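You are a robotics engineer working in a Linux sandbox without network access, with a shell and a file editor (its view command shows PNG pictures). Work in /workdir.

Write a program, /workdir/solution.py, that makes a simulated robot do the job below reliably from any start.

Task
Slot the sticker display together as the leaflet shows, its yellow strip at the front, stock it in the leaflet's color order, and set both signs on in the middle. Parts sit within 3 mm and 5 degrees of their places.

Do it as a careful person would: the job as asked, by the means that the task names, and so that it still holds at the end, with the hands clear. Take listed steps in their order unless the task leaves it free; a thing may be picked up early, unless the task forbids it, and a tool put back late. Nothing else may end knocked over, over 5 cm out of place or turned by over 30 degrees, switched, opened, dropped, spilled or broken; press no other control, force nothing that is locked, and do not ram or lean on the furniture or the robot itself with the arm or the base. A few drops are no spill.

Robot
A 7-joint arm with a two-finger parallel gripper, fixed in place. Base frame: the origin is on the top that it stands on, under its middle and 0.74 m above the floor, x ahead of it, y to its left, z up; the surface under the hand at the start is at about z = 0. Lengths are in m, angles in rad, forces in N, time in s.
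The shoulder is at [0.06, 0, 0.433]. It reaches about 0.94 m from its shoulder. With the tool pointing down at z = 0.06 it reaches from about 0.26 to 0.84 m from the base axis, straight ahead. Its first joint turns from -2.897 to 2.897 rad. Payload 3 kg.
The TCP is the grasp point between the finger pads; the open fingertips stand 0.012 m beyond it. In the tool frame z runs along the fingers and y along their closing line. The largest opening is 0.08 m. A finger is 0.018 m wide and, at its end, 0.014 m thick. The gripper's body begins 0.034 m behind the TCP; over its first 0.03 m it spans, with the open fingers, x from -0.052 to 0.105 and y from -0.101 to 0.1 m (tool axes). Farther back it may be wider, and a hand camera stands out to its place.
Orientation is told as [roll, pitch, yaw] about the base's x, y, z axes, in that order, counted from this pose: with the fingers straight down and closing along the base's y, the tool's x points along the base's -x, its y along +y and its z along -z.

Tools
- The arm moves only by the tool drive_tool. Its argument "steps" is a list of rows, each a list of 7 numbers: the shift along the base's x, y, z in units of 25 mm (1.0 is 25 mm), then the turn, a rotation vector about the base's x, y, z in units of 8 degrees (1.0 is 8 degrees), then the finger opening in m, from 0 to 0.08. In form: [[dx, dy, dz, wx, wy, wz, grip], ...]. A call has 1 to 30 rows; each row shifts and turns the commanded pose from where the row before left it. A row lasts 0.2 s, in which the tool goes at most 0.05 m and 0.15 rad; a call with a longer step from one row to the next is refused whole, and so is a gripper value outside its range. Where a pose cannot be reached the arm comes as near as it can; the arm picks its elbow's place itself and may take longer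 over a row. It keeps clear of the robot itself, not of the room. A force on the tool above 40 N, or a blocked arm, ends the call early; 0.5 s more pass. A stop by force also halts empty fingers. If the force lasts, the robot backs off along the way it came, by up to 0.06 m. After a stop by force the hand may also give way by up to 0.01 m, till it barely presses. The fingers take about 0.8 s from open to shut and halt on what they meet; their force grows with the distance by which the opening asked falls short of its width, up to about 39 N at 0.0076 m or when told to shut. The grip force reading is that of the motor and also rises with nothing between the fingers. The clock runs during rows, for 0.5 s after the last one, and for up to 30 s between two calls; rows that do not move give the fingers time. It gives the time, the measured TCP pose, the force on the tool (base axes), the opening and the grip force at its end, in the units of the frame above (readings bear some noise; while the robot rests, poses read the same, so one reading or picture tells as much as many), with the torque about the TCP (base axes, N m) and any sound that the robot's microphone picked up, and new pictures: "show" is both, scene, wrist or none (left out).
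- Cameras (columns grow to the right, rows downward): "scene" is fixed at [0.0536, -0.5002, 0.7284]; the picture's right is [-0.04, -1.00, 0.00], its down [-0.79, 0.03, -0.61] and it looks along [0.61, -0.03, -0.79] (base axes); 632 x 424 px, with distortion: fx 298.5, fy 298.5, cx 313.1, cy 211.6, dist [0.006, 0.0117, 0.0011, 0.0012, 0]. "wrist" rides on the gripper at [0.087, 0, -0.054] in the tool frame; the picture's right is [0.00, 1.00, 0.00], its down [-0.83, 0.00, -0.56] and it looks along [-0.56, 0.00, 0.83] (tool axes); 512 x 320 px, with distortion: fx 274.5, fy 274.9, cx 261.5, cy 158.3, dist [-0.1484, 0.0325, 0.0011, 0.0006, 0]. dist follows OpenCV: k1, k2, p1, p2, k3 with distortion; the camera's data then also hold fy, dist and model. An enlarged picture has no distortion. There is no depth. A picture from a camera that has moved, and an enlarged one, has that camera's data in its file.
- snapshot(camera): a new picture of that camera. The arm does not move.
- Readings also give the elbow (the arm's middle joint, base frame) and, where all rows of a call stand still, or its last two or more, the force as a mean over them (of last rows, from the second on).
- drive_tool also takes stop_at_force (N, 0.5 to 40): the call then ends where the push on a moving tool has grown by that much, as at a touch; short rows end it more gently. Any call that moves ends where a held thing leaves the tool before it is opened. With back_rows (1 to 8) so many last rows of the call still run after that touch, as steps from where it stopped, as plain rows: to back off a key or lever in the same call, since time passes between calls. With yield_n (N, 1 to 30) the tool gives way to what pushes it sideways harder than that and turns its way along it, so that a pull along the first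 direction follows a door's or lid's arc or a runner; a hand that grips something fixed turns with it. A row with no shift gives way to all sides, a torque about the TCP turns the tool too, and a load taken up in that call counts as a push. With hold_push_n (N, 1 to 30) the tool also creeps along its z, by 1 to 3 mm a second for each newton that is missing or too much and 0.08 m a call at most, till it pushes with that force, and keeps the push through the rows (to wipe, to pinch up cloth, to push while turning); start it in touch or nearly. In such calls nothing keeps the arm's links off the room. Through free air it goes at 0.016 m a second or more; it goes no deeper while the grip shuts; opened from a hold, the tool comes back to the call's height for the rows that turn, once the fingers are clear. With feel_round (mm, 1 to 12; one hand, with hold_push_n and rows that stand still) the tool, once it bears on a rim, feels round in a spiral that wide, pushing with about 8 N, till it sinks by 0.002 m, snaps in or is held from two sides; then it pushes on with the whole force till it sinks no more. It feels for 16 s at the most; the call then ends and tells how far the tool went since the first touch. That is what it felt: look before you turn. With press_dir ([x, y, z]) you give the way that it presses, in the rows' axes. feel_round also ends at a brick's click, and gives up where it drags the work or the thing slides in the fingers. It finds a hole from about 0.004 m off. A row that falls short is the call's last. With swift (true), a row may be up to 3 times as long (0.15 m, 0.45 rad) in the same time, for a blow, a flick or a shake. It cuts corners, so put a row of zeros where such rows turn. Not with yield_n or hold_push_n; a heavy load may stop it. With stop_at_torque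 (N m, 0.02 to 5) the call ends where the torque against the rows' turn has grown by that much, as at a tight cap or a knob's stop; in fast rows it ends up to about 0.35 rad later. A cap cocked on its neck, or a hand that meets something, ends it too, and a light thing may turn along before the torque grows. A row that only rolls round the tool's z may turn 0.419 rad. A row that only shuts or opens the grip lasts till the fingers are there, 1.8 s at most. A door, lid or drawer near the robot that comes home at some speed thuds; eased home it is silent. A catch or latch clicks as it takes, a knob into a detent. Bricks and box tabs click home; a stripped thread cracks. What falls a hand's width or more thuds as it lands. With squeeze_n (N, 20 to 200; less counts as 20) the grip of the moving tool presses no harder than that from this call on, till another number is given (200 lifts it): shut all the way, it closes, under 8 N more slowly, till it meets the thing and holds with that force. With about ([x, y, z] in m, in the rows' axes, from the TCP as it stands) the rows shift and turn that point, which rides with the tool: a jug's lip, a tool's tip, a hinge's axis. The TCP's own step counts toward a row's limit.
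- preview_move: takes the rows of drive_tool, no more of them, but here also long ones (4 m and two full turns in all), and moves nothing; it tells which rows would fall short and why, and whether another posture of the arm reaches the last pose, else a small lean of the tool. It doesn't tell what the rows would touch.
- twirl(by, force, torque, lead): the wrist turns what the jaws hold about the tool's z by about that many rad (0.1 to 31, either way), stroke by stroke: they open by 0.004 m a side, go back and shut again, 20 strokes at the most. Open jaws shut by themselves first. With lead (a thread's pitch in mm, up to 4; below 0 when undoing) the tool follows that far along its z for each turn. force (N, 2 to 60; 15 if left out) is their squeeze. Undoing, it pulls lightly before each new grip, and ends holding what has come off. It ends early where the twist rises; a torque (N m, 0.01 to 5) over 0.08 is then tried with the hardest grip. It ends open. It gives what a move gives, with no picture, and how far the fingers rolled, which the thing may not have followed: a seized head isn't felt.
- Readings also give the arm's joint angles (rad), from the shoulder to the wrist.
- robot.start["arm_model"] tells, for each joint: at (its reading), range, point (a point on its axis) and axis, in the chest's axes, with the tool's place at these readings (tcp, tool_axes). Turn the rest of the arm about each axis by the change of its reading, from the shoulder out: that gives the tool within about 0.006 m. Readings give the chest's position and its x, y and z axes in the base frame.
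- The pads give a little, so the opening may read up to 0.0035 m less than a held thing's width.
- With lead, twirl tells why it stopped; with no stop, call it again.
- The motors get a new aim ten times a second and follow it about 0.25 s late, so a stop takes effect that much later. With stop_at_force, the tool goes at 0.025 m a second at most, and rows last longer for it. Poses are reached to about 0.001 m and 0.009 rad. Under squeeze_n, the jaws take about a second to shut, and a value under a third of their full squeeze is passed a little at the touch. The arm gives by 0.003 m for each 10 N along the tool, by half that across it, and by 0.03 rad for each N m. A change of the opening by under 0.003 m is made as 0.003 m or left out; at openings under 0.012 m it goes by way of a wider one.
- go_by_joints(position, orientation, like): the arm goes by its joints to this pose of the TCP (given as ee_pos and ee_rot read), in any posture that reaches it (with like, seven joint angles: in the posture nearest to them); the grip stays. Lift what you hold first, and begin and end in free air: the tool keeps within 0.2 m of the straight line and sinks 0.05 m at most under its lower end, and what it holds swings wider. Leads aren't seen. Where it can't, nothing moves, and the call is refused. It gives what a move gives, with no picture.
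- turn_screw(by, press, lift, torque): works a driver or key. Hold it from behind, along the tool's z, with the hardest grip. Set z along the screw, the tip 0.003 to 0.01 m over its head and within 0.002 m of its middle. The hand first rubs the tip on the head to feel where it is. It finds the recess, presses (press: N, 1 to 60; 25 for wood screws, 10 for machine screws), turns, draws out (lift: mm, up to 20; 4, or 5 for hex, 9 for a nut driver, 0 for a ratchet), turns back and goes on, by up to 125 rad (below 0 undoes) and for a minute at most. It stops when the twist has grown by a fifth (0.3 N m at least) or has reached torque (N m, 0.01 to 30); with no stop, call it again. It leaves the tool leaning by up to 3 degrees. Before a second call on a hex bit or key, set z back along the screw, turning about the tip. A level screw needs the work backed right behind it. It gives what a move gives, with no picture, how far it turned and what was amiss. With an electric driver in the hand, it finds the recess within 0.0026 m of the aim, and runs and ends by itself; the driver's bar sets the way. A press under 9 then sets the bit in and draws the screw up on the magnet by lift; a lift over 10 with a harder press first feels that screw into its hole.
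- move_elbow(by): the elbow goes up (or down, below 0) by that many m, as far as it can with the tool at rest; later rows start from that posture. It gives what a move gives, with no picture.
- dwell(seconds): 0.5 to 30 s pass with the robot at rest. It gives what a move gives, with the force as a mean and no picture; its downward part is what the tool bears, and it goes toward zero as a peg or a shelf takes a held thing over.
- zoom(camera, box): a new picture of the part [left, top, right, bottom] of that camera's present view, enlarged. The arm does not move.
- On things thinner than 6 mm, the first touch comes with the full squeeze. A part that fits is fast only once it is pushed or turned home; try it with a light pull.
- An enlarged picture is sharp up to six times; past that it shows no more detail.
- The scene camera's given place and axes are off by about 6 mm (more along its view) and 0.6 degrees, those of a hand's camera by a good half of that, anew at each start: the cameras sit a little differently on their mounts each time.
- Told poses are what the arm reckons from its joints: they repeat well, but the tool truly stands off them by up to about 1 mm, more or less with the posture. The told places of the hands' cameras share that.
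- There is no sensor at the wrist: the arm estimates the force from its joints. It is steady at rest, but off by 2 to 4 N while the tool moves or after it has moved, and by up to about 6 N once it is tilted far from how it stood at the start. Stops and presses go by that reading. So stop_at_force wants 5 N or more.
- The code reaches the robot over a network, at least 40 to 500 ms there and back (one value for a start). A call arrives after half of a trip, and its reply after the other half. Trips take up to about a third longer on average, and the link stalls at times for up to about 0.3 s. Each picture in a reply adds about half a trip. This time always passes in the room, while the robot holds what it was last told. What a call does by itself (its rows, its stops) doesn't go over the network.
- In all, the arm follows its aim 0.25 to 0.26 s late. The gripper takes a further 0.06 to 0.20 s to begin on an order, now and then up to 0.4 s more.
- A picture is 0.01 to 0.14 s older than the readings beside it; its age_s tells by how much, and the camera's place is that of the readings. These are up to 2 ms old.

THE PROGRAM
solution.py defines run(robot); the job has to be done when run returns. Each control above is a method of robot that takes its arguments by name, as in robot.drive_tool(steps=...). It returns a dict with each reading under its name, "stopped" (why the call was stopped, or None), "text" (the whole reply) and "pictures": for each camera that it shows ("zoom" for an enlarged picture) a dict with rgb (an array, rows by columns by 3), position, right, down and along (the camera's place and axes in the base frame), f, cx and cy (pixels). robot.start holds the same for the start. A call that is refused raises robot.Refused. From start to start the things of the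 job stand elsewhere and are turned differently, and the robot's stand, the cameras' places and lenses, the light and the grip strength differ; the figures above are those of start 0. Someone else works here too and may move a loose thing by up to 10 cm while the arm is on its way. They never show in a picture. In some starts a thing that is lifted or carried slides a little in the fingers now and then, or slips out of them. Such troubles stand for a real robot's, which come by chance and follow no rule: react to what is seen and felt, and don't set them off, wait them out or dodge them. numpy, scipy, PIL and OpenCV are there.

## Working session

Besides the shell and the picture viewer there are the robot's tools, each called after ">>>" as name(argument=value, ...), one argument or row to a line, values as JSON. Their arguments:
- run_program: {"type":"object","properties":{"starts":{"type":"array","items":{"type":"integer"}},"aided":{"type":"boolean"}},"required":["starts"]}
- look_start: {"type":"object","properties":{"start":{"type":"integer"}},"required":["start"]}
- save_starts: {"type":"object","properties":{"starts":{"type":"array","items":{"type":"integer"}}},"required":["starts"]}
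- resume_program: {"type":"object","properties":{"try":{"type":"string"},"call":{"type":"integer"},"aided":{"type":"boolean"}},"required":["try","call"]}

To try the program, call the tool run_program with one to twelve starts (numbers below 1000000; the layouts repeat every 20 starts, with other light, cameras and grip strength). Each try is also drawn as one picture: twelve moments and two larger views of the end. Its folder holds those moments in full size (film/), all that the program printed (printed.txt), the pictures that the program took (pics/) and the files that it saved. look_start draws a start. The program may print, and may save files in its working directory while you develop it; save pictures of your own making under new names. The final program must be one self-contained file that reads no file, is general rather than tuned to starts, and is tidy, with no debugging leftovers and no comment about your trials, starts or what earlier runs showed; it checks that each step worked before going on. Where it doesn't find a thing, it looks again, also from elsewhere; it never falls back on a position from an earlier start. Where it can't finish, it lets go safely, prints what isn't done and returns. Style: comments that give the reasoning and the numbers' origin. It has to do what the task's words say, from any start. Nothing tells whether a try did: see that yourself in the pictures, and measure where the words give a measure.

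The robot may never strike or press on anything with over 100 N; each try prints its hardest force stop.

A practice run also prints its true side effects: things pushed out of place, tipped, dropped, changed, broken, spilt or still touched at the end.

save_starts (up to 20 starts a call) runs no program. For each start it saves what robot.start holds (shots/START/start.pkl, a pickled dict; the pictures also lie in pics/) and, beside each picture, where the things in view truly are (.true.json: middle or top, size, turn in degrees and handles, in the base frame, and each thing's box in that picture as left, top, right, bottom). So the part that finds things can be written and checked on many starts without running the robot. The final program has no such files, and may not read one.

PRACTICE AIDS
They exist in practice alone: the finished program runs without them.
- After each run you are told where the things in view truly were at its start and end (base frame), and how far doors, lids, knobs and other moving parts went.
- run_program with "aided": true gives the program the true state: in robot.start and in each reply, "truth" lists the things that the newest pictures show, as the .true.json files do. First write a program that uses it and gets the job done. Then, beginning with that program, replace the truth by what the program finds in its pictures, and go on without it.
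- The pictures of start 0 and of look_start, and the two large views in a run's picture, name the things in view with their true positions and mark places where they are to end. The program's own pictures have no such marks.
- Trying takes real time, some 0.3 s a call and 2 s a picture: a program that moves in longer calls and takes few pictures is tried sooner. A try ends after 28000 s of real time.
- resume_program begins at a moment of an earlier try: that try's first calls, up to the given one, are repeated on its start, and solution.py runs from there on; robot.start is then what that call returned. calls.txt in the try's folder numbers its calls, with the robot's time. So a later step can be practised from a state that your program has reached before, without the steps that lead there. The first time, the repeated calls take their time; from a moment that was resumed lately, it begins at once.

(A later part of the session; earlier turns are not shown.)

>>> run_program(
  starts=[61,62,64,66,67,68,70,71,73,74,75,77],
  aided=true,
)

```text
start 61: the program ran to its end; ended at 793 s after 469 calls; force stops 0; side effects: none; picture: runs/019_start61/film.png
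truly, at the start (base frame, m): low step middle [0.375, -0.163, 0.021], turned 45.0 degrees; high step middle [0.332, -0.12, 0.033], turned 45.0 degrees; stepped side middle [0.451, -0.041, 0.06], turned 45.0 degrees; stepped side middle [0.497, 0.005, 0.06], turned 45.0 degrees; slotted rail middle [0.534, -0.322, 0.02], turned 45.0 degrees; slotted rail middle [0.495, -0.283, 0.02], turned 45.0 degrees; slotted rail middle [0.456, -0.244, 0.02], turned 45.0 degrees; back panel middle [0.417, -0.205, 0.032], turned 45.0 degrees; red sticker box middle [0.726, 0.043, 0.041], turned 152.0 degrees; orange sticker box middle [0.841, -0.041, 0.041], turned 56.0 degrees; yellow sticker box middle [0.872, 0.168, 0.041], turned 149.0 degrees; green sticker box middle [0.87, 0.022, 0.041], turned -36.0 degrees; teal sticker box middle [0.91, 0.074, 0.041], turned 28.0 degrees; blue sticker box middle [0.695, 0.115, 0.041], turned 60.0 degrees; purple sticker box middle [0.823, 0.066, 0.041], turned 161.0 degrees; pink sticker box middle [0.779, 0.279, 0.041], turned -162.0 degrees
truly, at the end (base frame, m): stepped side middle [0.573, -0.113, 0.07], turned 45.0 degrees; stepped side middle [0.679, -0.007, 0.07], turned 45.0 degrees; slotted rail middle [0.618, -0.052, 0.086], turned 45.0 degrees; slotted rail middle [0.652, -0.086, 0.038], turned 45.0 degrees; slotted rail middle [0.635, -0.069, 0.062], turned 45.0 degrees; back panel middle [0.6, -0.034, 0.098], turned 45.0 degrees; red sticker box middle [0.609, -0.111, 0.059], turned -135.0 degrees; orange sticker box middle [0.642, -0.078, 0.059], turned 45.0 degrees; yellow sticker box middle [0.677, -0.043, 0.059], turned -135.0 degrees; green sticker box middle [0.592, -0.094, 0.083], turned 45.0 degrees; teal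 sticker box middle [0.625, -0.061, 0.083], turned 45.0 degrees; blue sticker box middle [0.659, -0.027, 0.083], turned -135.0 degrees; purple sticker box middle [0.576, -0.078, 0.107], turned -135.0 degrees; pink sticker box middle [0.609, -0.044, 0.107], turned -135.0 degrees; brown sticker box middle [0.641, -0.01, 0.107], turned 45.0 degrees; large sign middle [0.6, -0.034, 0.146], turned 45.0 degrees
The small sign is given up for now: there is no way to grip the small sign.
The small sign is given up for now: there is no way to grip the small sign.
Not in place: small sign.

start 62: the program ran to its end; ended at 637 s after 366 calls; force stops 0; side effects: none; picture: runs/019_start62/film.png
truly, at the start (base frame, m): low step middle [0.25, -0.18, 0.021], turned 0.0 degrees; high step middle [0.25, -0.12, 0.033], turned 0.0 degrees; stepped side middle [0.39, -0.148, 0.06], turned 0.0 degrees; stepped side middle [0.455, -0.148, 0.06], turned 0.0 degrees; slotted rail middle [0.25, -0.405, 0.02], turned 0.0 degrees; slotted rail middle [0.25, -0.35, 0.02], turned 0.0 degrees; slotted rail middle [0.25, -0.295, 0.02], turned 0.0 degrees; back panel middle [0.25, -0.24, 0.032], turned 0.0 degrees; red sticker box middle [0.464, -0.398, 0.041], turned 173.0 degrees; orange sticker box middle [0.763, -0.307, 0.041], turned 38.0 degrees; yellow sticker box middle [0.637, -0.438, 0.041], turned 118.0 degrees; green sticker box middle [0.544, -0.411, 0.041], turned 168.0 degrees; teal sticker box middle [0.863, -0.188, 0.041], turned 152.0 degrees; blue sticker box middle [0.674, -0.37, 0.041], turned -143.0 degrees; purple sticker box middle [0.495, -0.129, 0.041], turned 161.0 degrees; pink sticker box middle [0.73, -0.183, 0.041], turned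 -18.0 degrees
truly, at the end (base frame, m): stepped side middle [0.575, -0.286, 0.07], turned 0.0 degrees; stepped side middle [0.426, -0.286, 0.07], turned 0.0 degrees; slotted rail middle [0.5, -0.274, 0.086], turned 0.0 degrees; slotted rail middle [0.5, -0.323, 0.038], turned 0.0 degrees; slotted rail middle [0.5, -0.298, 0.062], turned 0.0 degrees; back panel middle [0.501, -0.249, 0.098], turned 0.0 degrees; red sticker box middle [0.452, -0.31, 0.059], turned -180.0 degrees; orange sticker box middle [0.5, -0.309, 0.059], turned 0.0 degrees; yellow sticker box middle [0.549, -0.311, 0.059], turned -180.0 degrees; green sticker box middle [0.452, -0.286, 0.083], turned 179.0 degrees; teal sticker box middle [0.499, -0.286, 0.083], turned -1.0 degrees; blue sticker box middle [0.548, -0.285, 0.083], turned -180.0 degrees; purple sticker box middle [0.452, -0.262, 0.107], turned 180.0 degrees; pink sticker box middle [0.499, -0.262, 0.107], turned 0.0 degrees; brown sticker box middle [0.548, -0.261, 0.107], turned 179.0 degrees; large sign middle [0.5, -0.249, 0.146], turned 0.0 degrees
The display is built, stocked and signed.

start 64: the program ran to its end; ended at 1058 s after 626 calls; force stops 0; side effects: sd purple is still touched; picture: runs/019_start64/film.png
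truly, at the start (base frame, m): low step middle [0.304, -0.233, 0.021], turned 45.0 degrees; high step middle [0.262, -0.191, 0.033], turned 45.0 degrees; stepped side middle [0.38, -0.112, 0.06], turned 45.0 degrees; stepped side middle [0.426, -0.066, 0.06], turned 45.0 degrees; slotted rail middle [0.463, -0.393, 0.02], turned 45.0 degrees; slotted rail middle [0.424, -0.354, 0.02], turned 45.0 degrees; slotted rail middle [0.385, -0.315, 0.02], turned 45.0 degrees; back panel middle [0.346, -0.276, 0.032], turned 45.0 degrees; red sticker box middle [0.912, 0.045, 0.041], turned 39.0 degrees; orange sticker box middle [0.74, 0.221, 0.041], turned 67.0 degrees; yellow sticker box middle [0.665, -0.235, 0.041], turned -90.0 degrees; green sticker box middle [0.805, -0.002, 0.041], turned -68.0 degrees; teal sticker box middle [0.691, -0.165, 0.041], turned -45.0 degrees; blue sticker box middle [0.865, 0.075, 0.041], turned -167.0 degrees; purple sticker box middle [0.694, 0.006, 0.041], turned 80.0 degrees; pink sticker box middle [0.704, 0.153, 0.041], turned -51.0 degrees
truly, at the end (base frame, m): high step middle [0.54, -0.115, 0.051], turned 45.0 degrees; stepped side middle [0.503, -0.183, 0.07], turned 45.0 degrees; stepped side middle [0.608, -0.077, 0.07], turned 45.0 degrees; slotted rail middle [0.564, -0.139, 0.062], turned 45.0 degrees; slotted rail middle [0.582, -0.156, 0.038], turned 45.0 degrees; slotted rail middle [0.547, -0.122, 0.086], turned 45.0 degrees; back panel middle [0.53, -0.104, 0.098], turned 45.0 degrees; red sticker box middle [0.688, 0.053, 0.041], turned 19.0 degrees; yellow sticker box middle [0.605, -0.113, 0.059], turned -135.0 degrees; green sticker box middle [0.522, -0.164, 0.083], turned -135.0 degrees; blue sticker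 box middle [0.866, 0.075, 0.041], turned -167.0 degrees; purple sticker box middle [0.694, 0.006, 0.041], turned 79.0 degrees; pink sticker box middle [0.539, -0.114, 0.107], turned -135.0 degrees; brown sticker box middle [0.573, -0.081, 0.107], turned -135.0 degrees; large sign middle [0.524, -0.275, 0.05], turned 0.0 degrees; display base middle [0.556, -0.13, 0.023], turned 45.0 degrees
The red box is given up for now: there is no way to grip the red box.
The blue box is given up for now: the arm fell 9 mm and 0 degrees short (None).

start 66: the program ran to its end; ended at 985 s after 444 calls; force stops 0; side effects: none; picture: runs/019_start66/film.png
truly, at the start (base frame, m): low step middle [0.304, -0.233, 0.021], turned 45.0 degrees; high step middle [0.262, -0.191, 0.033], turned 45.0 degrees; stepped side middle [0.38, -0.112, 0.06], turned 45.0 degrees; stepped side middle [0.426, -0.066, 0.06], turned 45.0 degrees; slotted rail middle [0.463, -0.393, 0.02], turned 45.0 degrees; slotted rail middle [0.424, -0.354, 0.02], turned 45.0 degrees; slotted rail middle [0.385, -0.315, 0.02], turned 45.0 degrees; back panel middle [0.346, -0.276, 0.032], turned 45.0 degrees; red sticker box middle [0.79, 0.095, 0.041], turned -158.0 degrees; orange sticker box middle [0.449, -0.029, 0.041], turned -9.0 degrees; yellow sticker box middle [0.506, 0.06, 0.041], turned 59.0 degrees; green sticker box middle [0.699, 0.216, 0.041], turned -47.0 degrees; teal sticker box middle [0.894, 0.005, 0.041], turned -41.0 degrees; blue sticker box middle [0.748, 0.051, 0.041], turned 6.0 degrees; purple sticker box middle [0.701, -0.019, 0.041], turned -168.0 degrees; pink sticker box middle [0.691, -0.142, 0.041], turned -15.0 degrees
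truly, at the end (base frame, m): stepped side middle [0.609, -0.078, 0.07], turned 45.0 degrees; stepped side middle [0.503, -0.184, 0.07], turned 45.0 degrees; slotted rail middle [0.582, -0.157, 0.038], turned 45.0 degrees; slotted rail middle [0.565, -0.14, 0.062], turned 45.0 degrees; slotted rail middle [0.547, -0.123, 0.086], turned 45.0 degrees; back panel middle [0.53, -0.105, 0.098], turned 45.0 degrees; red sticker box middle [0.539, -0.181, 0.059], turned -135.0 degrees; orange sticker box middle [0.572, -0.149, 0.059], turned 45.0 degrees; yellow sticker box middle [0.606, -0.115, 0.059], turned 45.0 degrees; green sticker box middle [0.522, -0.165, 0.083], turned -135.0 degrees; teal sticker box middle [0.555, -0.133, 0.083], turned -136.0 degrees; blue sticker box middle [0.589, -0.098, 0.083], turned 45.0 degrees; purple sticker box middle [0.506, -0.148, 0.107], turned -135.0 degrees; pink sticker box middle [0.539, -0.114, 0.107], turned 45.0 degrees; brown sticker box middle [0.572, -0.081, 0.107], turned -135.0 degrees; large sign middle [0.529, -0.106, 0.146], turned 45.0 degrees
The small sign is given up for now: it is not where it was seen.

start 67: the program ran to its end; ended at 1051 s after 599 calls; force stops 1, the hardest at 40 N; side effects: sd brown on the floor; picture: runs/019_start67/film.png
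truly, at the start (base frame, m): low step middle [0.259, -0.146, 0.021], turned 40.0 degrees; high step middle [0.262, -0.049, 0.033], turned 45.0 degrees; stepped side middle [0.38, 0.03, 0.06], turned 45.0 degrees; stepped side middle [0.426, 0.076, 0.06], turned 45.0 degrees; slotted rail middle [0.463, -0.251, 0.02], turned 45.0 degrees; slotted rail middle [0.424, -0.212, 0.02], turned 45.0 degrees; slotted rail middle [0.385, -0.173, 0.02], turned 45.0 degrees; back panel middle [0.346, -0.134, 0.032], turned 45.0 degrees; red sticker box middle [0.802, 0.076, 0.041], turned -59.0 degrees; orange sticker box middle [0.845, 0.336, 0.023], turned 51.0 degrees; yellow sticker box middle [0.75, 0.143, 0.041], turned -163.0 degrees; green sticker box middle [0.719, 0.221, 0.041], turned 133.0 degrees; teal sticker box middle [0.907, 0.179, 0.041], turned 163.0 degrees; blue sticker box middle [0.49, 0.185, 0.041], turned 41.0 degrees; purple sticker box middle [0.624, 0.223, 0.041], turned 18.0 degrees; pink sticker box middle [0.764, 0.023, 0.041], turned -68.0 degrees
truly, at the end (base frame, m): high step middle [0.54, 0.026, 0.051], turned 45.0 degrees; stepped side middle [0.608, 0.063, 0.07], turned 45.0 degrees; stepped side middle [0.503, -0.043, 0.07], turned 45.0 degrees; slotted rail middle [0.582, -0.016, 0.038], turned 45.0 degrees; slotted rail middle [0.564, 0.002, 0.062], turned 45.0 degrees; slotted rail middle [0.547, 0.019, 0.086], turned 45.0 degrees; back panel middle [0.529, 0.036, 0.098], turned 45.0 degrees; red sticker box middle [0.538, -0.04, 0.059], turned -135.0 degrees; orange sticker box middle [0.573, -0.006, 0.059], turned -135.0 degrees; yellow sticker box middle [0.607, 0.026, 0.059], turned -135.0 degrees; green sticker box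 middle [0.636, 0.198, 0.018], turned 131.0 degrees; teal sticker box middle [0.554, 0.009, 0.083], turned 45.0 degrees; blue sticker box middle [0.589, 0.044, 0.083], turned 45.0 degrees; purple sticker box middle [0.503, -0.006, 0.107], turned 45.0 degrees; pink sticker box middle [0.54, 0.029, 0.107], turned -135.0 degrees; brown sticker box middle [0.855, -0.129, -0.731], turned 52.0 degrees
The green box is given up for now: there is no way to grip the green box.
The brown box is given up for now: there is no way to grip the brown box.

start 68: the program ran to its end; ended at 776 s after 448 calls; force stops 0; side effects: none; picture: runs/019_start68/film.png
truly, at the start (base frame, m): low step middle [0.304, -0.233, 0.021], turned 45.0 degrees; high step middle [0.262, -0.191, 0.033], turned 45.0 degrees; stepped side middle [0.38, -0.112, 0.06], turned 45.0 degrees; stepped side middle [0.426, -0.066, 0.06], turned 45.0 degrees; slotted rail middle [0.463, -0.393, 0.02], turned 45.0 degrees; slotted rail middle [0.424, -0.354, 0.02], turned 45.0 degrees; slotted rail middle [0.385, -0.315, 0.02], turned 45.0 degrees; back panel middle [0.346, -0.276, 0.032], turned 45.0 degrees; red sticker box middle [0.674, -0.166, 0.041], turned -105.0 degrees; orange sticker box middle [0.536, 0.01, 0.041], turned 137.0 degrees; yellow sticker box middle [0.611, 0.065, 0.041], turned -78.0 degrees; green sticker box middle [0.539, 0.065, 0.041], turned -45.0 degrees; teal sticker box middle [0.887, -0.013, 0.041], turned -34.0 degrees; blue sticker box middle [0.716, -0.189, 0.041], turned 46.0 degrees; purple sticker box middle [0.757, 0.136, 0.041], turned -137.0 degrees; pink sticker box middle [0.791, -0.045, 0.041], turned -170.0 degrees
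truly, at the end (base frame, m): stepped side middle [0.608, -0.078, 0.07], turned 45.0 degrees; stepped side middle [0.502, -0.183, 0.07], turned 45.0 degrees; slotted rail middle [0.563, -0.139, 0.062], turned 45.0 degrees; slotted rail middle [0.581, -0.157, 0.038], turned 45.0 degrees; slotted rail middle [0.546, -0.122, 0.086], turned 45.0 degrees; back panel middle [0.529, -0.105, 0.098], turned 45.0 degrees; red sticker box middle [0.539, -0.179, 0.059], turned -135.0 degrees; orange sticker box middle [0.572, -0.147, 0.059], turned 45.0 degrees; yellow sticker box middle [0.605, -0.115, 0.059], turned -135.0 degrees; green sticker box middle [0.52, -0.164, 0.083], turned -135.0 degrees; teal sticker box middle [0.553, -0.131, 0.083], turned 45.0 degrees; blue sticker box middle [0.587, -0.097, 0.083], turned 45.0 degrees; purple sticker box middle [0.503, -0.147, 0.107], turned -136.0 degrees; pink sticker box middle [0.538, -0.114, 0.107], turned -135.0 degrees; brown sticker box middle [0.57, -0.081, 0.107], turned 45.0 degrees; large sign middle [0.529, -0.105, 0.146], turned 45.0 degrees
The display is built, stocked and signed.

start 70: the program ran to its end; ended at 714 s after 407 calls; force stops 0; side effects: none; picture: runs/019_start70/film.png
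truly, at the start (base frame, m): low step middle [0.304, -0.233, 0.021], turned 45.0 degrees; high step middle [0.262, -0.191, 0.033], turned 45.0 degrees; stepped side middle [0.38, -0.112, 0.06], turned 45.0 degrees; stepped side middle [0.426, -0.066, 0.06], turned 45.0 degrees; slotted rail middle [0.463, -0.393, 0.02], turned 45.0 degrees; slotted rail middle [0.424, -0.354, 0.02], turned 45.0 degrees; slotted rail middle [0.385, -0.315, 0.02], turned 45.0 degrees; back panel middle [0.346, -0.276, 0.032], turned 45.0 degrees; red sticker box middle [0.704, -0.142, 0.041], turned 20.0 degrees; orange sticker box middle [0.725, 0.035, 0.041], turned 118.0 degrees; yellow sticker box middle [0.46, -0.053, 0.041], turned -27.0 degrees; green sticker box middle [0.465, 0.025, 0.041], turned 51.0 degrees; teal sticker box middle [0.843, 0.192, 0.009], turned 143.0 degrees; blue sticker box middle [0.813, -0.04, 0.041], turned -52.0 degrees; purple sticker box middle [0.75, -0.118, 0.041], turned -53.0 degrees; pink sticker box middle [0.863, 0.061, 0.041], turned 106.0 degrees
truly, at the end (base frame, m): stepped side middle [0.502, -0.184, 0.07], turned 45.0 degrees; stepped side middle [0.608, -0.079, 0.07], turned 45.0 degrees; slotted rail middle [0.564, -0.14, 0.062], turned 45.0 degrees; slotted rail middle [0.582, -0.157, 0.038], turned 45.0 degrees; slotted rail middle [0.547, -0.123, 0.086], turned 45.0 degrees; back panel middle [0.53, -0.105, 0.098], turned 45.0 degrees; red sticker box middle [0.538, -0.182, 0.059], turned 45.0 degrees; orange sticker box middle [0.571, -0.149, 0.059], turned 45.0 degrees; yellow sticker box middle [0.605, -0.116, 0.059], turned 45.0 degrees; green sticker box middle [0.522, -0.165, 0.083], turned 44.0 degrees; teal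 sticker box middle [0.843, 0.192, 0.009], turned 143.0 degrees; blue sticker box middle [0.589, -0.097, 0.083], turned -135.0 degrees; purple sticker box middle [0.504, -0.147, 0.107], turned -135.0 degrees; pink sticker box middle [0.538, -0.115, 0.107], turned 45.0 degrees; brown sticker box middle [0.571, -0.081, 0.107], turned -136.0 degrees; large sign middle [0.53, -0.106, 0.146], turned 45.0 degrees
The teal box is given up for now: the arm fell 29 mm and 0 degrees short (None).
The teal box is given up for now: the arm fell 28 mm and 0 degrees short (None).
Not in place: teal box.

start 71: the program ran to its end; ended at 1195 s after 640 calls; force stops 1, the hardest at 40 N; side effects: none; picture: runs/019_start71/film.png
truly, at the start (base frame, m): low step middle [0.375, -0.233, 0.021], turned 45.0 degrees; high step middle [0.332, -0.191, 0.033], turned 45.0 degrees; stepped side middle [0.451, -0.112, 0.06], turned 45.0 degrees; stepped side middle [0.497, -0.066, 0.06], turned 45.0 degrees; slotted rail middle [0.534, -0.393, 0.02], turned 45.0 degrees; slotted rail middle [0.495, -0.354, 0.02], turned 45.0 degrees; slotted rail middle [0.456, -0.315, 0.02], turned 45.0 degrees; back panel middle [0.417, -0.276, 0.032], turned 45.0 degrees; red sticker box middle [0.838, 0.256, 0.009], turned -56.0 degrees; orange sticker box middle [0.787, -0.081, 0.041], turned 7.0 degrees; yellow sticker box middle [0.718, -0.211, 0.041], turned 28.0 degrees; green sticker box middle [0.867, -0.058, 0.041], turned 61.0 degrees; teal sticker box middle [0.755, -0.154, 0.041], turned -84.0 degrees; blue sticker box middle [0.706, -0.006, 0.041], turned -178.0 degrees; purple sticker box middle [0.763, 0.21, 0.041], turned 143.0 degrees; pink sticker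 box middle [0.682, 0.182, 0.041], turned 113.0 degrees
truly, at the end (base frame, m): low step middle [0.628, -0.133, 0.039], turned 45.0 degrees; high step middle [0.61, -0.116, 0.051], turned 45.0 degrees; stepped side middle [0.679, -0.079, 0.07], turned 45.0 degrees; stepped side middle [0.573, -0.184, 0.07], turned 45.0 degrees; slotted rail middle [0.617, -0.122, 0.086], turned 45.0 degrees; slotted rail middle [0.652, -0.157, 0.038], turned 45.0 degrees; slotted rail middle [0.635, -0.14, 0.062], turned 45.0 degrees; back panel middle [0.6, -0.105, 0.098], turned 45.0 degrees; red sticker box middle [0.609, -0.182, 0.059], turned 45.0 degrees; orange sticker box middle [0.642, -0.149, 0.059], turned 45.0 degrees; yellow sticker box middle [0.676, -0.115, 0.059], turned 45.0 degrees; green sticker box middle [0.591, -0.164, 0.083], turned 45.0 degrees; teal sticker box middle [0.705, -0.166, 0.03], turned -137.0 degrees; blue sticker box middle [0.661, -0.098, 0.083], turned -135.0 degrees; purple sticker box middle [0.574, -0.148, 0.107], turned 45.0 degrees; pink sticker box middle [0.609, -0.114, 0.107], turned 45.0 degrees
The teal box is given up for now: there is no way to grip the teal box.

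start 73: the program ran to its end; ended at 944 s after 443 calls; force stops 0; side effects: none; picture: runs/019_start73/film.png
truly, at the start (base frame, m): low step middle [0.304, -0.233, 0.021], turned 45.0 degrees; high step middle [0.262, -0.191, 0.033], turned 45.0 degrees; stepped side middle [0.38, -0.112, 0.06], turned 45.0 degrees; stepped side middle [0.426, -0.066, 0.06], turned 45.0 degrees; slotted rail middle [0.463, -0.393, 0.02], turned 45.0 degrees; slotted rail middle [0.424, -0.354, 0.02], turned 45.0 degrees; slotted rail middle [0.385, -0.315, 0.02], turned 45.0 degrees; back panel middle [0.346, -0.276, 0.032], turned 45.0 degrees; red sticker box middle [0.606, -0.265, 0.041], turned 131.0 degrees; orange sticker box middle [0.813, 0.001, 0.041], turned 82.0 degrees; yellow sticker box middle [0.667, -0.046, 0.041], turned 61.0 degrees; green sticker box middle [0.708, 0.158, 0.041], turned 23.0 degrees; teal sticker box middle [0.612, 0.18, 0.041], turned -48.0 degrees; blue sticker box middle [0.627, 0.052, 0.041], turned -145.0 degrees; purple sticker box middle [0.819, 0.202, 0.009], turned -51.0 degrees; pink sticker box middle [0.728, -0.165, 0.041], turned 107.0 degrees
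truly, at the end (base frame, m): stepped side middle [0.608, -0.079, 0.07], turned 44.0 degrees; stepped side middle [0.501, -0.183, 0.07], turned 44.0 degrees; slotted rail middle [0.563, -0.14, 0.062], turned 44.0 degrees; slotted rail middle [0.58, -0.157, 0.038], turned 44.0 degrees; slotted rail middle [0.547, -0.123, 0.086], turned 44.0 degrees; back panel middle [0.529, -0.105, 0.098], turned 44.0 degrees; red sticker box middle [0.537, -0.182, 0.059], turned -136.0 degrees; orange sticker box middle [0.571, -0.148, 0.059], turned 44.0 degrees; yellow sticker box middle [0.605, -0.115, 0.059], turned 44.0 degrees; green sticker box middle [0.52, -0.164, 0.083], turned 44.0 degrees; teal sticker box middle [0.554, -0.132, 0.083], turned -136.0 degrees; blue sticker box middle [0.59, -0.098, 0.083], turned -136.0 degrees; purple sticker box middle [0.504, -0.147, 0.107], turned 44.0 degrees; pink sticker box middle [0.538, -0.114, 0.107], turned 44.0 degrees; brown sticker box middle [0.572, -0.082, 0.107], turned -136.0 degrees; large sign middle [0.529, -0.105, 0.146], turned 44.0 degrees
The small sign is given up for now: the arm fell 26 mm and 0 degrees short (None).
The small sign is given up for now: there is no way to grip the small sign.
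Not in place: small sign.

start 74: the program ran to its end; ended at 699 s after 355 calls; force stops 0; side effects: none; picture: runs/019_start74/film.png
truly, at the start (base frame, m): low step middle [0.25, -0.13, 0.021], turned 0.0 degrees; high step middle [0.25, -0.07, 0.033], turned 0.0 degrees; stepped side middle [0.39, -0.098, 0.06], turned 0.0 degrees; stepped side middle [0.455, -0.098, 0.06], turned 0.0 degrees; slotted rail middle [0.25, -0.355, 0.02], turned 0.0 degrees; slotted rail middle [0.25, -0.3, 0.02], turned 0.0 degrees; slotted rail middle [0.25, -0.245, 0.02], turned 0.0 degrees; back panel middle [0.25, -0.19, 0.032], turned 0.0 degrees; red sticker box middle [0.87, -0.315, 0.041], turned -10.0 degrees; orange sticker box middle [0.735, -0.278, 0.041], turned 153.0 degrees; yellow sticker box middle [0.637, -0.107, 0.041], turned 153.0 degrees; green sticker box middle [0.749, -0.151, 0.041], turned -60.0 degrees; teal sticker box middle [0.837, -0.361, 0.041], turned -38.0 degrees; blue sticker box middle [0.627, -0.263, 0.041], turned 89.0 degrees; purple sticker box middle [0.746, -0.219, 0.041], turned -104.0 degrees; pink sticker box middle [0.682, -0.347, 0.041], turned -58.0 degrees
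truly, at the end (base frame, m): stepped side middle [0.575, -0.235, 0.07], turned 0.0 degrees; stepped side middle [0.426, -0.235, 0.07], turned 0.0 degrees; slotted rail middle [0.5, -0.223, 0.086], turned 0.0 degrees; slotted rail middle [0.5, -0.247, 0.062], turned 0.0 degrees; slotted rail middle [0.5, -0.272, 0.038], turned 0.0 degrees; back panel middle [0.5, -0.199, 0.098], turned 0.0 degrees; red sticker box middle [0.453, -0.26, 0.059], turned 0.0 degrees; orange sticker box middle [0.499, -0.259, 0.059], turned -180.0 degrees; yellow sticker box middle [0.548, -0.258, 0.059], turned -180.0 degrees; green sticker box middle [0.453, -0.234, 0.083], turned 0.0 degrees; teal sticker box middle [0.499, -0.235, 0.083], turned 0.0 degrees; blue sticker box middle [0.548, -0.235, 0.083], turned -180.0 degrees; purple sticker box middle [0.452, -0.21, 0.107], turned -180.0 degrees; pink sticker box middle [0.499, -0.211, 0.107], turned 0.0 degrees; brown sticker box middle [0.546, -0.21, 0.107], turned 180.0 degrees; large sign middle [0.5, -0.199, 0.146], turned 0.0 degrees
The display is built, stocked and signed.

start 75: the program ran to its end; ended at 233 s after 126 calls; force stops 0; side effects: none; picture: runs/019_start75/film.png
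truly, at the start (base frame, m): low step middle [0.269, 0.085, 0.021], turned 45.0 degrees; high step middle [0.226, 0.127, 0.033], turned 45.0 degrees; stepped side middle [0.345, 0.206, 0.06], turned 45.0 degrees; stepped side middle [0.391, 0.252, 0.06], turned 45.0 degrees; slotted rail middle [0.428, -0.074, 0.02], turned 45.0 degrees; slotted rail middle [0.389, -0.035, 0.02], turned 45.0 degrees; slotted rail middle [0.35, 0.003, 0.02], turned 45.0 degrees; back panel middle [0.311, 0.042, 0.032], turned 45.0 degrees; red sticker box middle [0.585, 0.355, 0.041], turned -14.0 degrees; orange sticker box middle [0.677, 0.148, 0.041], turned 97.0 degrees; yellow sticker box middle [0.675, 0.537, 0.041], turned -43.0 degrees; green sticker box middle [0.82, 0.281, 0.041], turned 57.0 degrees; teal sticker box middle [0.512, 0.42, 0.041], turned 32.0 degrees; blue sticker box middle [0.682, 0.247, 0.041], turned 155.0 degrees; purple sticker box middle [0.62, 0.121, 0.041], turned -40.0 degrees; pink sticker box middle [0.743, 0.416, 0.041], turned 148.0 degrees
truly, at the end (base frame, m): low step middle [0.522, 0.185, 0.039], turned 45.0 degrees; high step middle [0.504, 0.203, 0.051], turned 45.0 degrees; stepped side middle [0.572, 0.24, 0.07], turned 45.0 degrees; stepped side middle [0.467, 0.135, 0.07], turned 45.0 degrees; slotted rail middle [0.428, -0.074, 0.02], turned 45.0 degrees; slotted rail middle [0.404, -0.07, 0.015], turned 46.0 degrees; slotted rail middle [0.546, 0.161, 0.038], turned 45.0 degrees; back panel middle [0.311, 0.042, 0.032], turned 45.0 degrees; red sticker box middle [0.585, 0.355, 0.041], turned -14.0 degrees; orange sticker box middle [0.677, 0.148, 0.041], turned 97.0 degrees; yellow sticker box middle [0.675, 0.537,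 0.041], turned -43.0 degrees; green sticker box middle [0.82, 0.281, 0.041], turned 57.0 degrees; teal sticker box middle [0.512, 0.42, 0.041], turned 32.0 degrees; blue sticker box middle [0.682, 0.247, 0.041], turned 155.0 degrees; purple sticker box middle [0.62, 0.121, 0.041], turned -40.0 degrees; pink sticker box middle [0.743, 0.416, 0.041], turned 148.0 degrees
The middle rail is given up for now: there is no way to grip the middle rail.
Not in place: middle rail, rear rail, back panel, small sign, yellow box, orange box, red box, blue box, teal box, green box, brown box, pink box, purple box, header sign.

start 77: the program ran to its end; ended at 571 s after 354 calls; force stops 0; side effects: none; picture: runs/019_start77/film.png
truly, at the start (base frame, m): low step middle [0.15, -0.28, 0.021], turned 0.0 degrees; high step middle [0.15, -0.22, 0.033], turned 0.0 degrees; stepped side middle [0.29, -0.248, 0.06], turned 0.0 degrees; stepped side middle [0.355, -0.248, 0.06], turned 0.0 degrees; slotted rail middle [0.15, -0.505, 0.02], turned 0.0 degrees; slotted rail middle [0.15, -0.45, 0.02], turned 0.0 degrees; slotted rail middle [0.15, -0.395, 0.02], turned 0.0 degrees; back panel middle [0.15, -0.34, 0.032], turned 0.0 degrees; red sticker box middle [0.621, -0.503, 0.041], turned 101.0 degrees; orange sticker box middle [0.723, -0.199, 0.041], turned 57.0 degrees; yellow sticker box middle [0.75, -0.28, 0.041], turned -96.0 degrees; green sticker box middle [0.635, -0.398, 0.041], turned 139.0 degrees; teal sticker box middle [0.719, -0.452, 0.041], turned 11.0 degrees; blue sticker box middle [0.54, -0.308, 0.041], turned -105.0 degrees; purple sticker box middle [0.554, -0.368, 0.041], turned 42.0 degrees; pink sticker box middle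 [0.591, -0.28, 0.041], turned 163.0 degrees
truly, at the end (base frame, m): stepped side middle [0.325, -0.385, 0.07], turned 0.0 degrees; stepped side middle [0.474, -0.386, 0.07], turned 0.0 degrees; slotted rail middle [0.399, -0.373, 0.086], turned 0.0 degrees; slotted rail middle [0.399, -0.422, 0.038], turned 0.0 degrees; slotted rail middle [0.399, -0.397, 0.062], turned 0.0 degrees; back panel middle [0.399, -0.349, 0.098], turned 0.0 degrees; red sticker box middle [0.352, -0.409, 0.059], turned 180.0 degrees; orange sticker box middle [0.399, -0.41, 0.059], turned 0.0 degrees; yellow sticker box middle [0.448, -0.408, 0.059], turned 180.0 degrees; green sticker box middle [0.353, -0.385, 0.083], turned 179.0 degrees; teal sticker box middle [0.399, -0.385, 0.083], turned -1.0 degrees; blue sticker box middle [0.448, -0.384, 0.083], turned 180.0 degrees; purple sticker box middle [0.352, -0.36, 0.107], turned 0.0 degrees; pink sticker box middle [0.399, -0.361, 0.107], turned 180.0 degrees; brown sticker box middle [0.447, -0.361, 0.107], turned 0.0 degrees; large sign middle [0.401, -0.348, 0.146], turned 0.0 degrees
The display is built, stocked and signed.
```

```bash
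cd /workdir; for s in 61 62 64 66 67 68 70 71 73 74 75 77; do echo "== $s $(tail -1 runs/019_start$s/log.txt)"; grep -h "TROUBLE\|STOP\|SOUND" runs/019_start$s/log.txt | cut -c1-150 | head -14; done
```

```text
== 61 [469  793s] END real 4529
[198  350s] TROUBLE in plan : there is no way to grip the small sign
[200  353s] TROUBLE in plan : there is no way to grip the small sign
[202  355s] TROUBLE in plan : there is no way to grip the small sign
[204  357s] TROUBLE in plan : there is no way to grip the small sign
[206  360s] TROUBLE in plan : there is no way to grip the small sign
[287  507s] TROUBLE in take : it slid in the fingers
[368  636s] TROUBLE in insert : the green box does not go in
[456  775s] TROUBLE in plan : there is no way to grip the small sign
[458  781s] TROUBLE in plan : there is no way to grip the small sign
[460  783s] TROUBLE in plan : there is no way to grip the small sign
[462  785s] TROUBLE in plan : there is no way to grip the small sign
[464  788s] TROUBLE in plan : there is no way to grip the small sign
== 62 [366  637s] END real 3112
== 64 [626 1058s] END real 5407
[ 47   95s] STOPPED stopped in row 4: the held thing left the tool; the commanded pose is now the measured one | time_s: 95.3 ee_pos: [0.2617, -0.1916
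[ 50   97s] TROUBLE in lower : it slipped out of the fingers
[123  208s] TROUBLE in take : it is not where it was seen
[180  290s] STOPPED stopped in row 4: the held thing left the tool; the commanded pose is now the measured one | time_s: 290.2 ee_pos: [0.6263, 0.139,
[180  290s] TROUBLE in move : it slipped out of the fingers
[277  438s] TROUBLE in take : it slid in the fingers
[286  450s] STOPPED stopped in row 4: the held thing left the tool; the commanded pose is now the measured one | time_s: 450.2 ee_pos: [0.9059, 0.039,
[286  450s] TROUBLE in move : it slipped out of the fingers
[315  491s] STOPPED stopped in row 5: the held thing left the tool; the commanded pose is now the measured one | time_s: 490.6 ee_pos: [0.6749, 0.0647
[315  491s] SOUND heard: thud
[315  491s] TROUBLE in move : it slipped out of the fingers
[351  580s] TROUBLE in plan : there is no way to grip the red box
[353  582s] TROUBLE in plan : there is no way to grip the red box
[360  596s] TROUBLE in move : the arm fell 5 mm and 0 degrees short (None)
== 66 [444  985s] END real 5461
[184  388s] TROUBLE in take : it is not where it was seen
[194  421s] TROUBLE in take : it is not where it was seen
[204  453s] TROUBLE in take : it is not where it was seen
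[212  470s] TROUBLE in take : it is not where it was seen
[222  502s] TROUBLE in take : it is not where it was seen
[404  878s] TROUBLE in insert : the purple box does not go in
[443  953s] TROUBLE in plan : there is no way to grip the small sign
[444  985s] STOP watchdog
== 67 [599 1051s] END real 5411
[ 45  103s] STOPPED stopped in row 6: the arm was blocked; the commanded pose is now the measured one | time_s: 103.4 ee_pos: [0.2405, -0.0711, 0.0575
[338  560s] TROUBLE in insert : the red box does not go in
[418  675s] STOPPED stopped in row 6: the held thing left the tool; the commanded pose is now the measured one | time_s: 674.9 ee_pos: [0.6955, 0.1918
[418  675s] SOUND heard: thud
[418  675s] TROUBLE in move : it slipped out of the fingers
[422  682s] TROUBLE in plan : there is no way to grip the green box
[424  691s] TROUBLE in plan : there is no way to grip the green box
[426  699s] TROUBLE in plan : there is no way to grip the green box
[428  707s] TROUBLE in plan : there is no way to grip the green box
[440  727s] STOPPED stopped in row 4: the held thing left the tool; the commanded pose is now the measured one | time_s: 727.0 ee_pos: [0.718, -0.0305
[440  727s] SOUND heard: thud
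[440  727s] TROUBLE in move : it slipped out of the fingers
[474  820s] STOPPED stopped in row 25: the force on the tool passed its limit at 40 N (the readings are from after the stop); the commanded pose is no
[475  820s] TROUBLE in plan : there is no way to grip the brown box
== 68 [448  776s] END real 4250
[ 29   78s] TROUBLE in take : it is not where it was seen
[277  500s] TROUBLE in insert : the red box does not go in
[406  711s] TROUBLE in take : it slid in the fingers
== 70 [407  714s] END real 3394
[ 48  101s] STOPPED stopped in row 4: the held thing left the tool; the commanded pose is now the measured one | time_s: 100.8 ee_pos: [0.2618, -0.191
[ 51  103s] TROUBLE in lower : it slipped out of the fingers
[259  437s] TROUBLE in move : the arm fell 28 mm and 0 degrees short (None)
[264  447s] TROUBLE in move : the arm fell 28 mm and 0 degrees short (None)
[269  457s] TROUBLE in move : the arm fell 29 mm and 0 degrees short (None)
[274  468s] TROUBLE in move : the arm fell 28 mm and 0 degrees short (None)
[279  479s] TROUBLE in move : the arm fell 29 mm and 0 degrees short (None)
[382  661s] TROUBLE in move : the arm fell 29 mm and 0 degrees short (None)
[387  673s] TROUBLE in move : the arm fell 29 mm and 0 degrees short (None)
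[392  684s] TROUBLE in move : the arm fell 35 mm and 0 degrees short (None)
[397  695s] TROUBLE in move : the arm fell 28 mm and 1 degrees short (None)
[402  707s] TROUBLE in move : the arm fell 28 mm and 0 degrees short (None)
== 71 [640 1195s] END real 5413
[258  426s] STOPPED stopped in row 6: the arm was blocked; the commanded pose is now the measured one | time_s: 426.0 ee_pos: [0.5708, -0.2932, 0.0315
[258  426s] TROUBLE in move : the arm fell 4 mm and 0 degrees short (stopped in row 6: the arm was blocked; the commanded pose is now the measured one
[265  439s] STOPPED stopped in row 6: the arm was blocked (hand on something outside); the commanded pose is now the measured one | time_s: 439.0 ee_p
[265  439s] TROUBLE in move : the arm fell 4 mm and 0 degrees short (stopped in row 6: the arm was blocked (hand on something outside); the commanded 
[272  452s] TROUBLE in move : the arm fell 4 mm and 1 degrees short (None)
[373  613s] STOPPED stopped in row 13: the held thing left the tool; the commanded pose is now the measured one | time_s: 613.3 ee_pos: [0.6392, -0.13
[373  613s] TROUBLE in move : it slipped out of the fingers
[448  764s] TROUBLE in take : it is not where it was seen
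[458  794s] TROUBLE in plan : there is no way to grip the teal box
[460  802s] TROUBLE in plan : there is no way to grip the teal box
[462  807s] TROUBLE in plan : there is no way to grip the teal box
[476  830s] TROUBLE in take : it slid in the fingers
[538  914s] STOPPED stopped in row 7: the held thing left the tool; the commanded pose is now the measured one | time_s: 914.2 ee_pos: [0.4579, -0.196
[538  914s] SOUND heard: thud
== 73 [443  944s] END real 4936
[104  207s] TROUBLE in insert : the left side does not go in
[113  222s] TROUBLE in take : it is not where it was seen
[216  396s] TROUBLE in move : the arm fell 27 mm and 1 degrees short (None)
[221  404s] TROUBLE in move : the arm fell 19 mm and 1 degrees short (None)
[226  411s] TROUBLE in move : the arm fell 27 mm and 1 degrees short (None)
[231  418s] TROUBLE in move : the arm fell 27 mm and 1 degrees short (None)
[236  426s] TROUBLE in move : the arm fell 26 mm and 0 degrees short (None)
[430  779s] TROUBLE in plan : there is no way to grip the small sign
[432  811s] TROUBLE in plan : there is no way to grip the small sign
[434  844s] TROUBLE in plan : there is no way to grip the small sign
[436  876s] TROUBLE in plan : there is no way to grip the small sign
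[438  908s] TROUBLE in plan : there is no way to grip the small sign
== 74 [355  699s] END real 3231
== 75 [126  233s] END real 1003
[111  218s] STOPPED stopped in row 5: the held thing left the tool; the commanded pose is now the measured one | time_s: 217.5 ee_pos: [0.4041, -0.007
[111  218s] TROUBLE in move : it slipped out of the fingers
[115  222s] TROUBLE in plan : there is no way to grip the middle rail
[117  225s] TROUBLE in plan : there is no way to grip the middle rail
[119  227s] TROUBLE in plan : there is no way to grip the middle rail
[121  229s] TROUBLE in plan : there is no way to grip the middle rail
== 77 [354  571s] END real 2906
```

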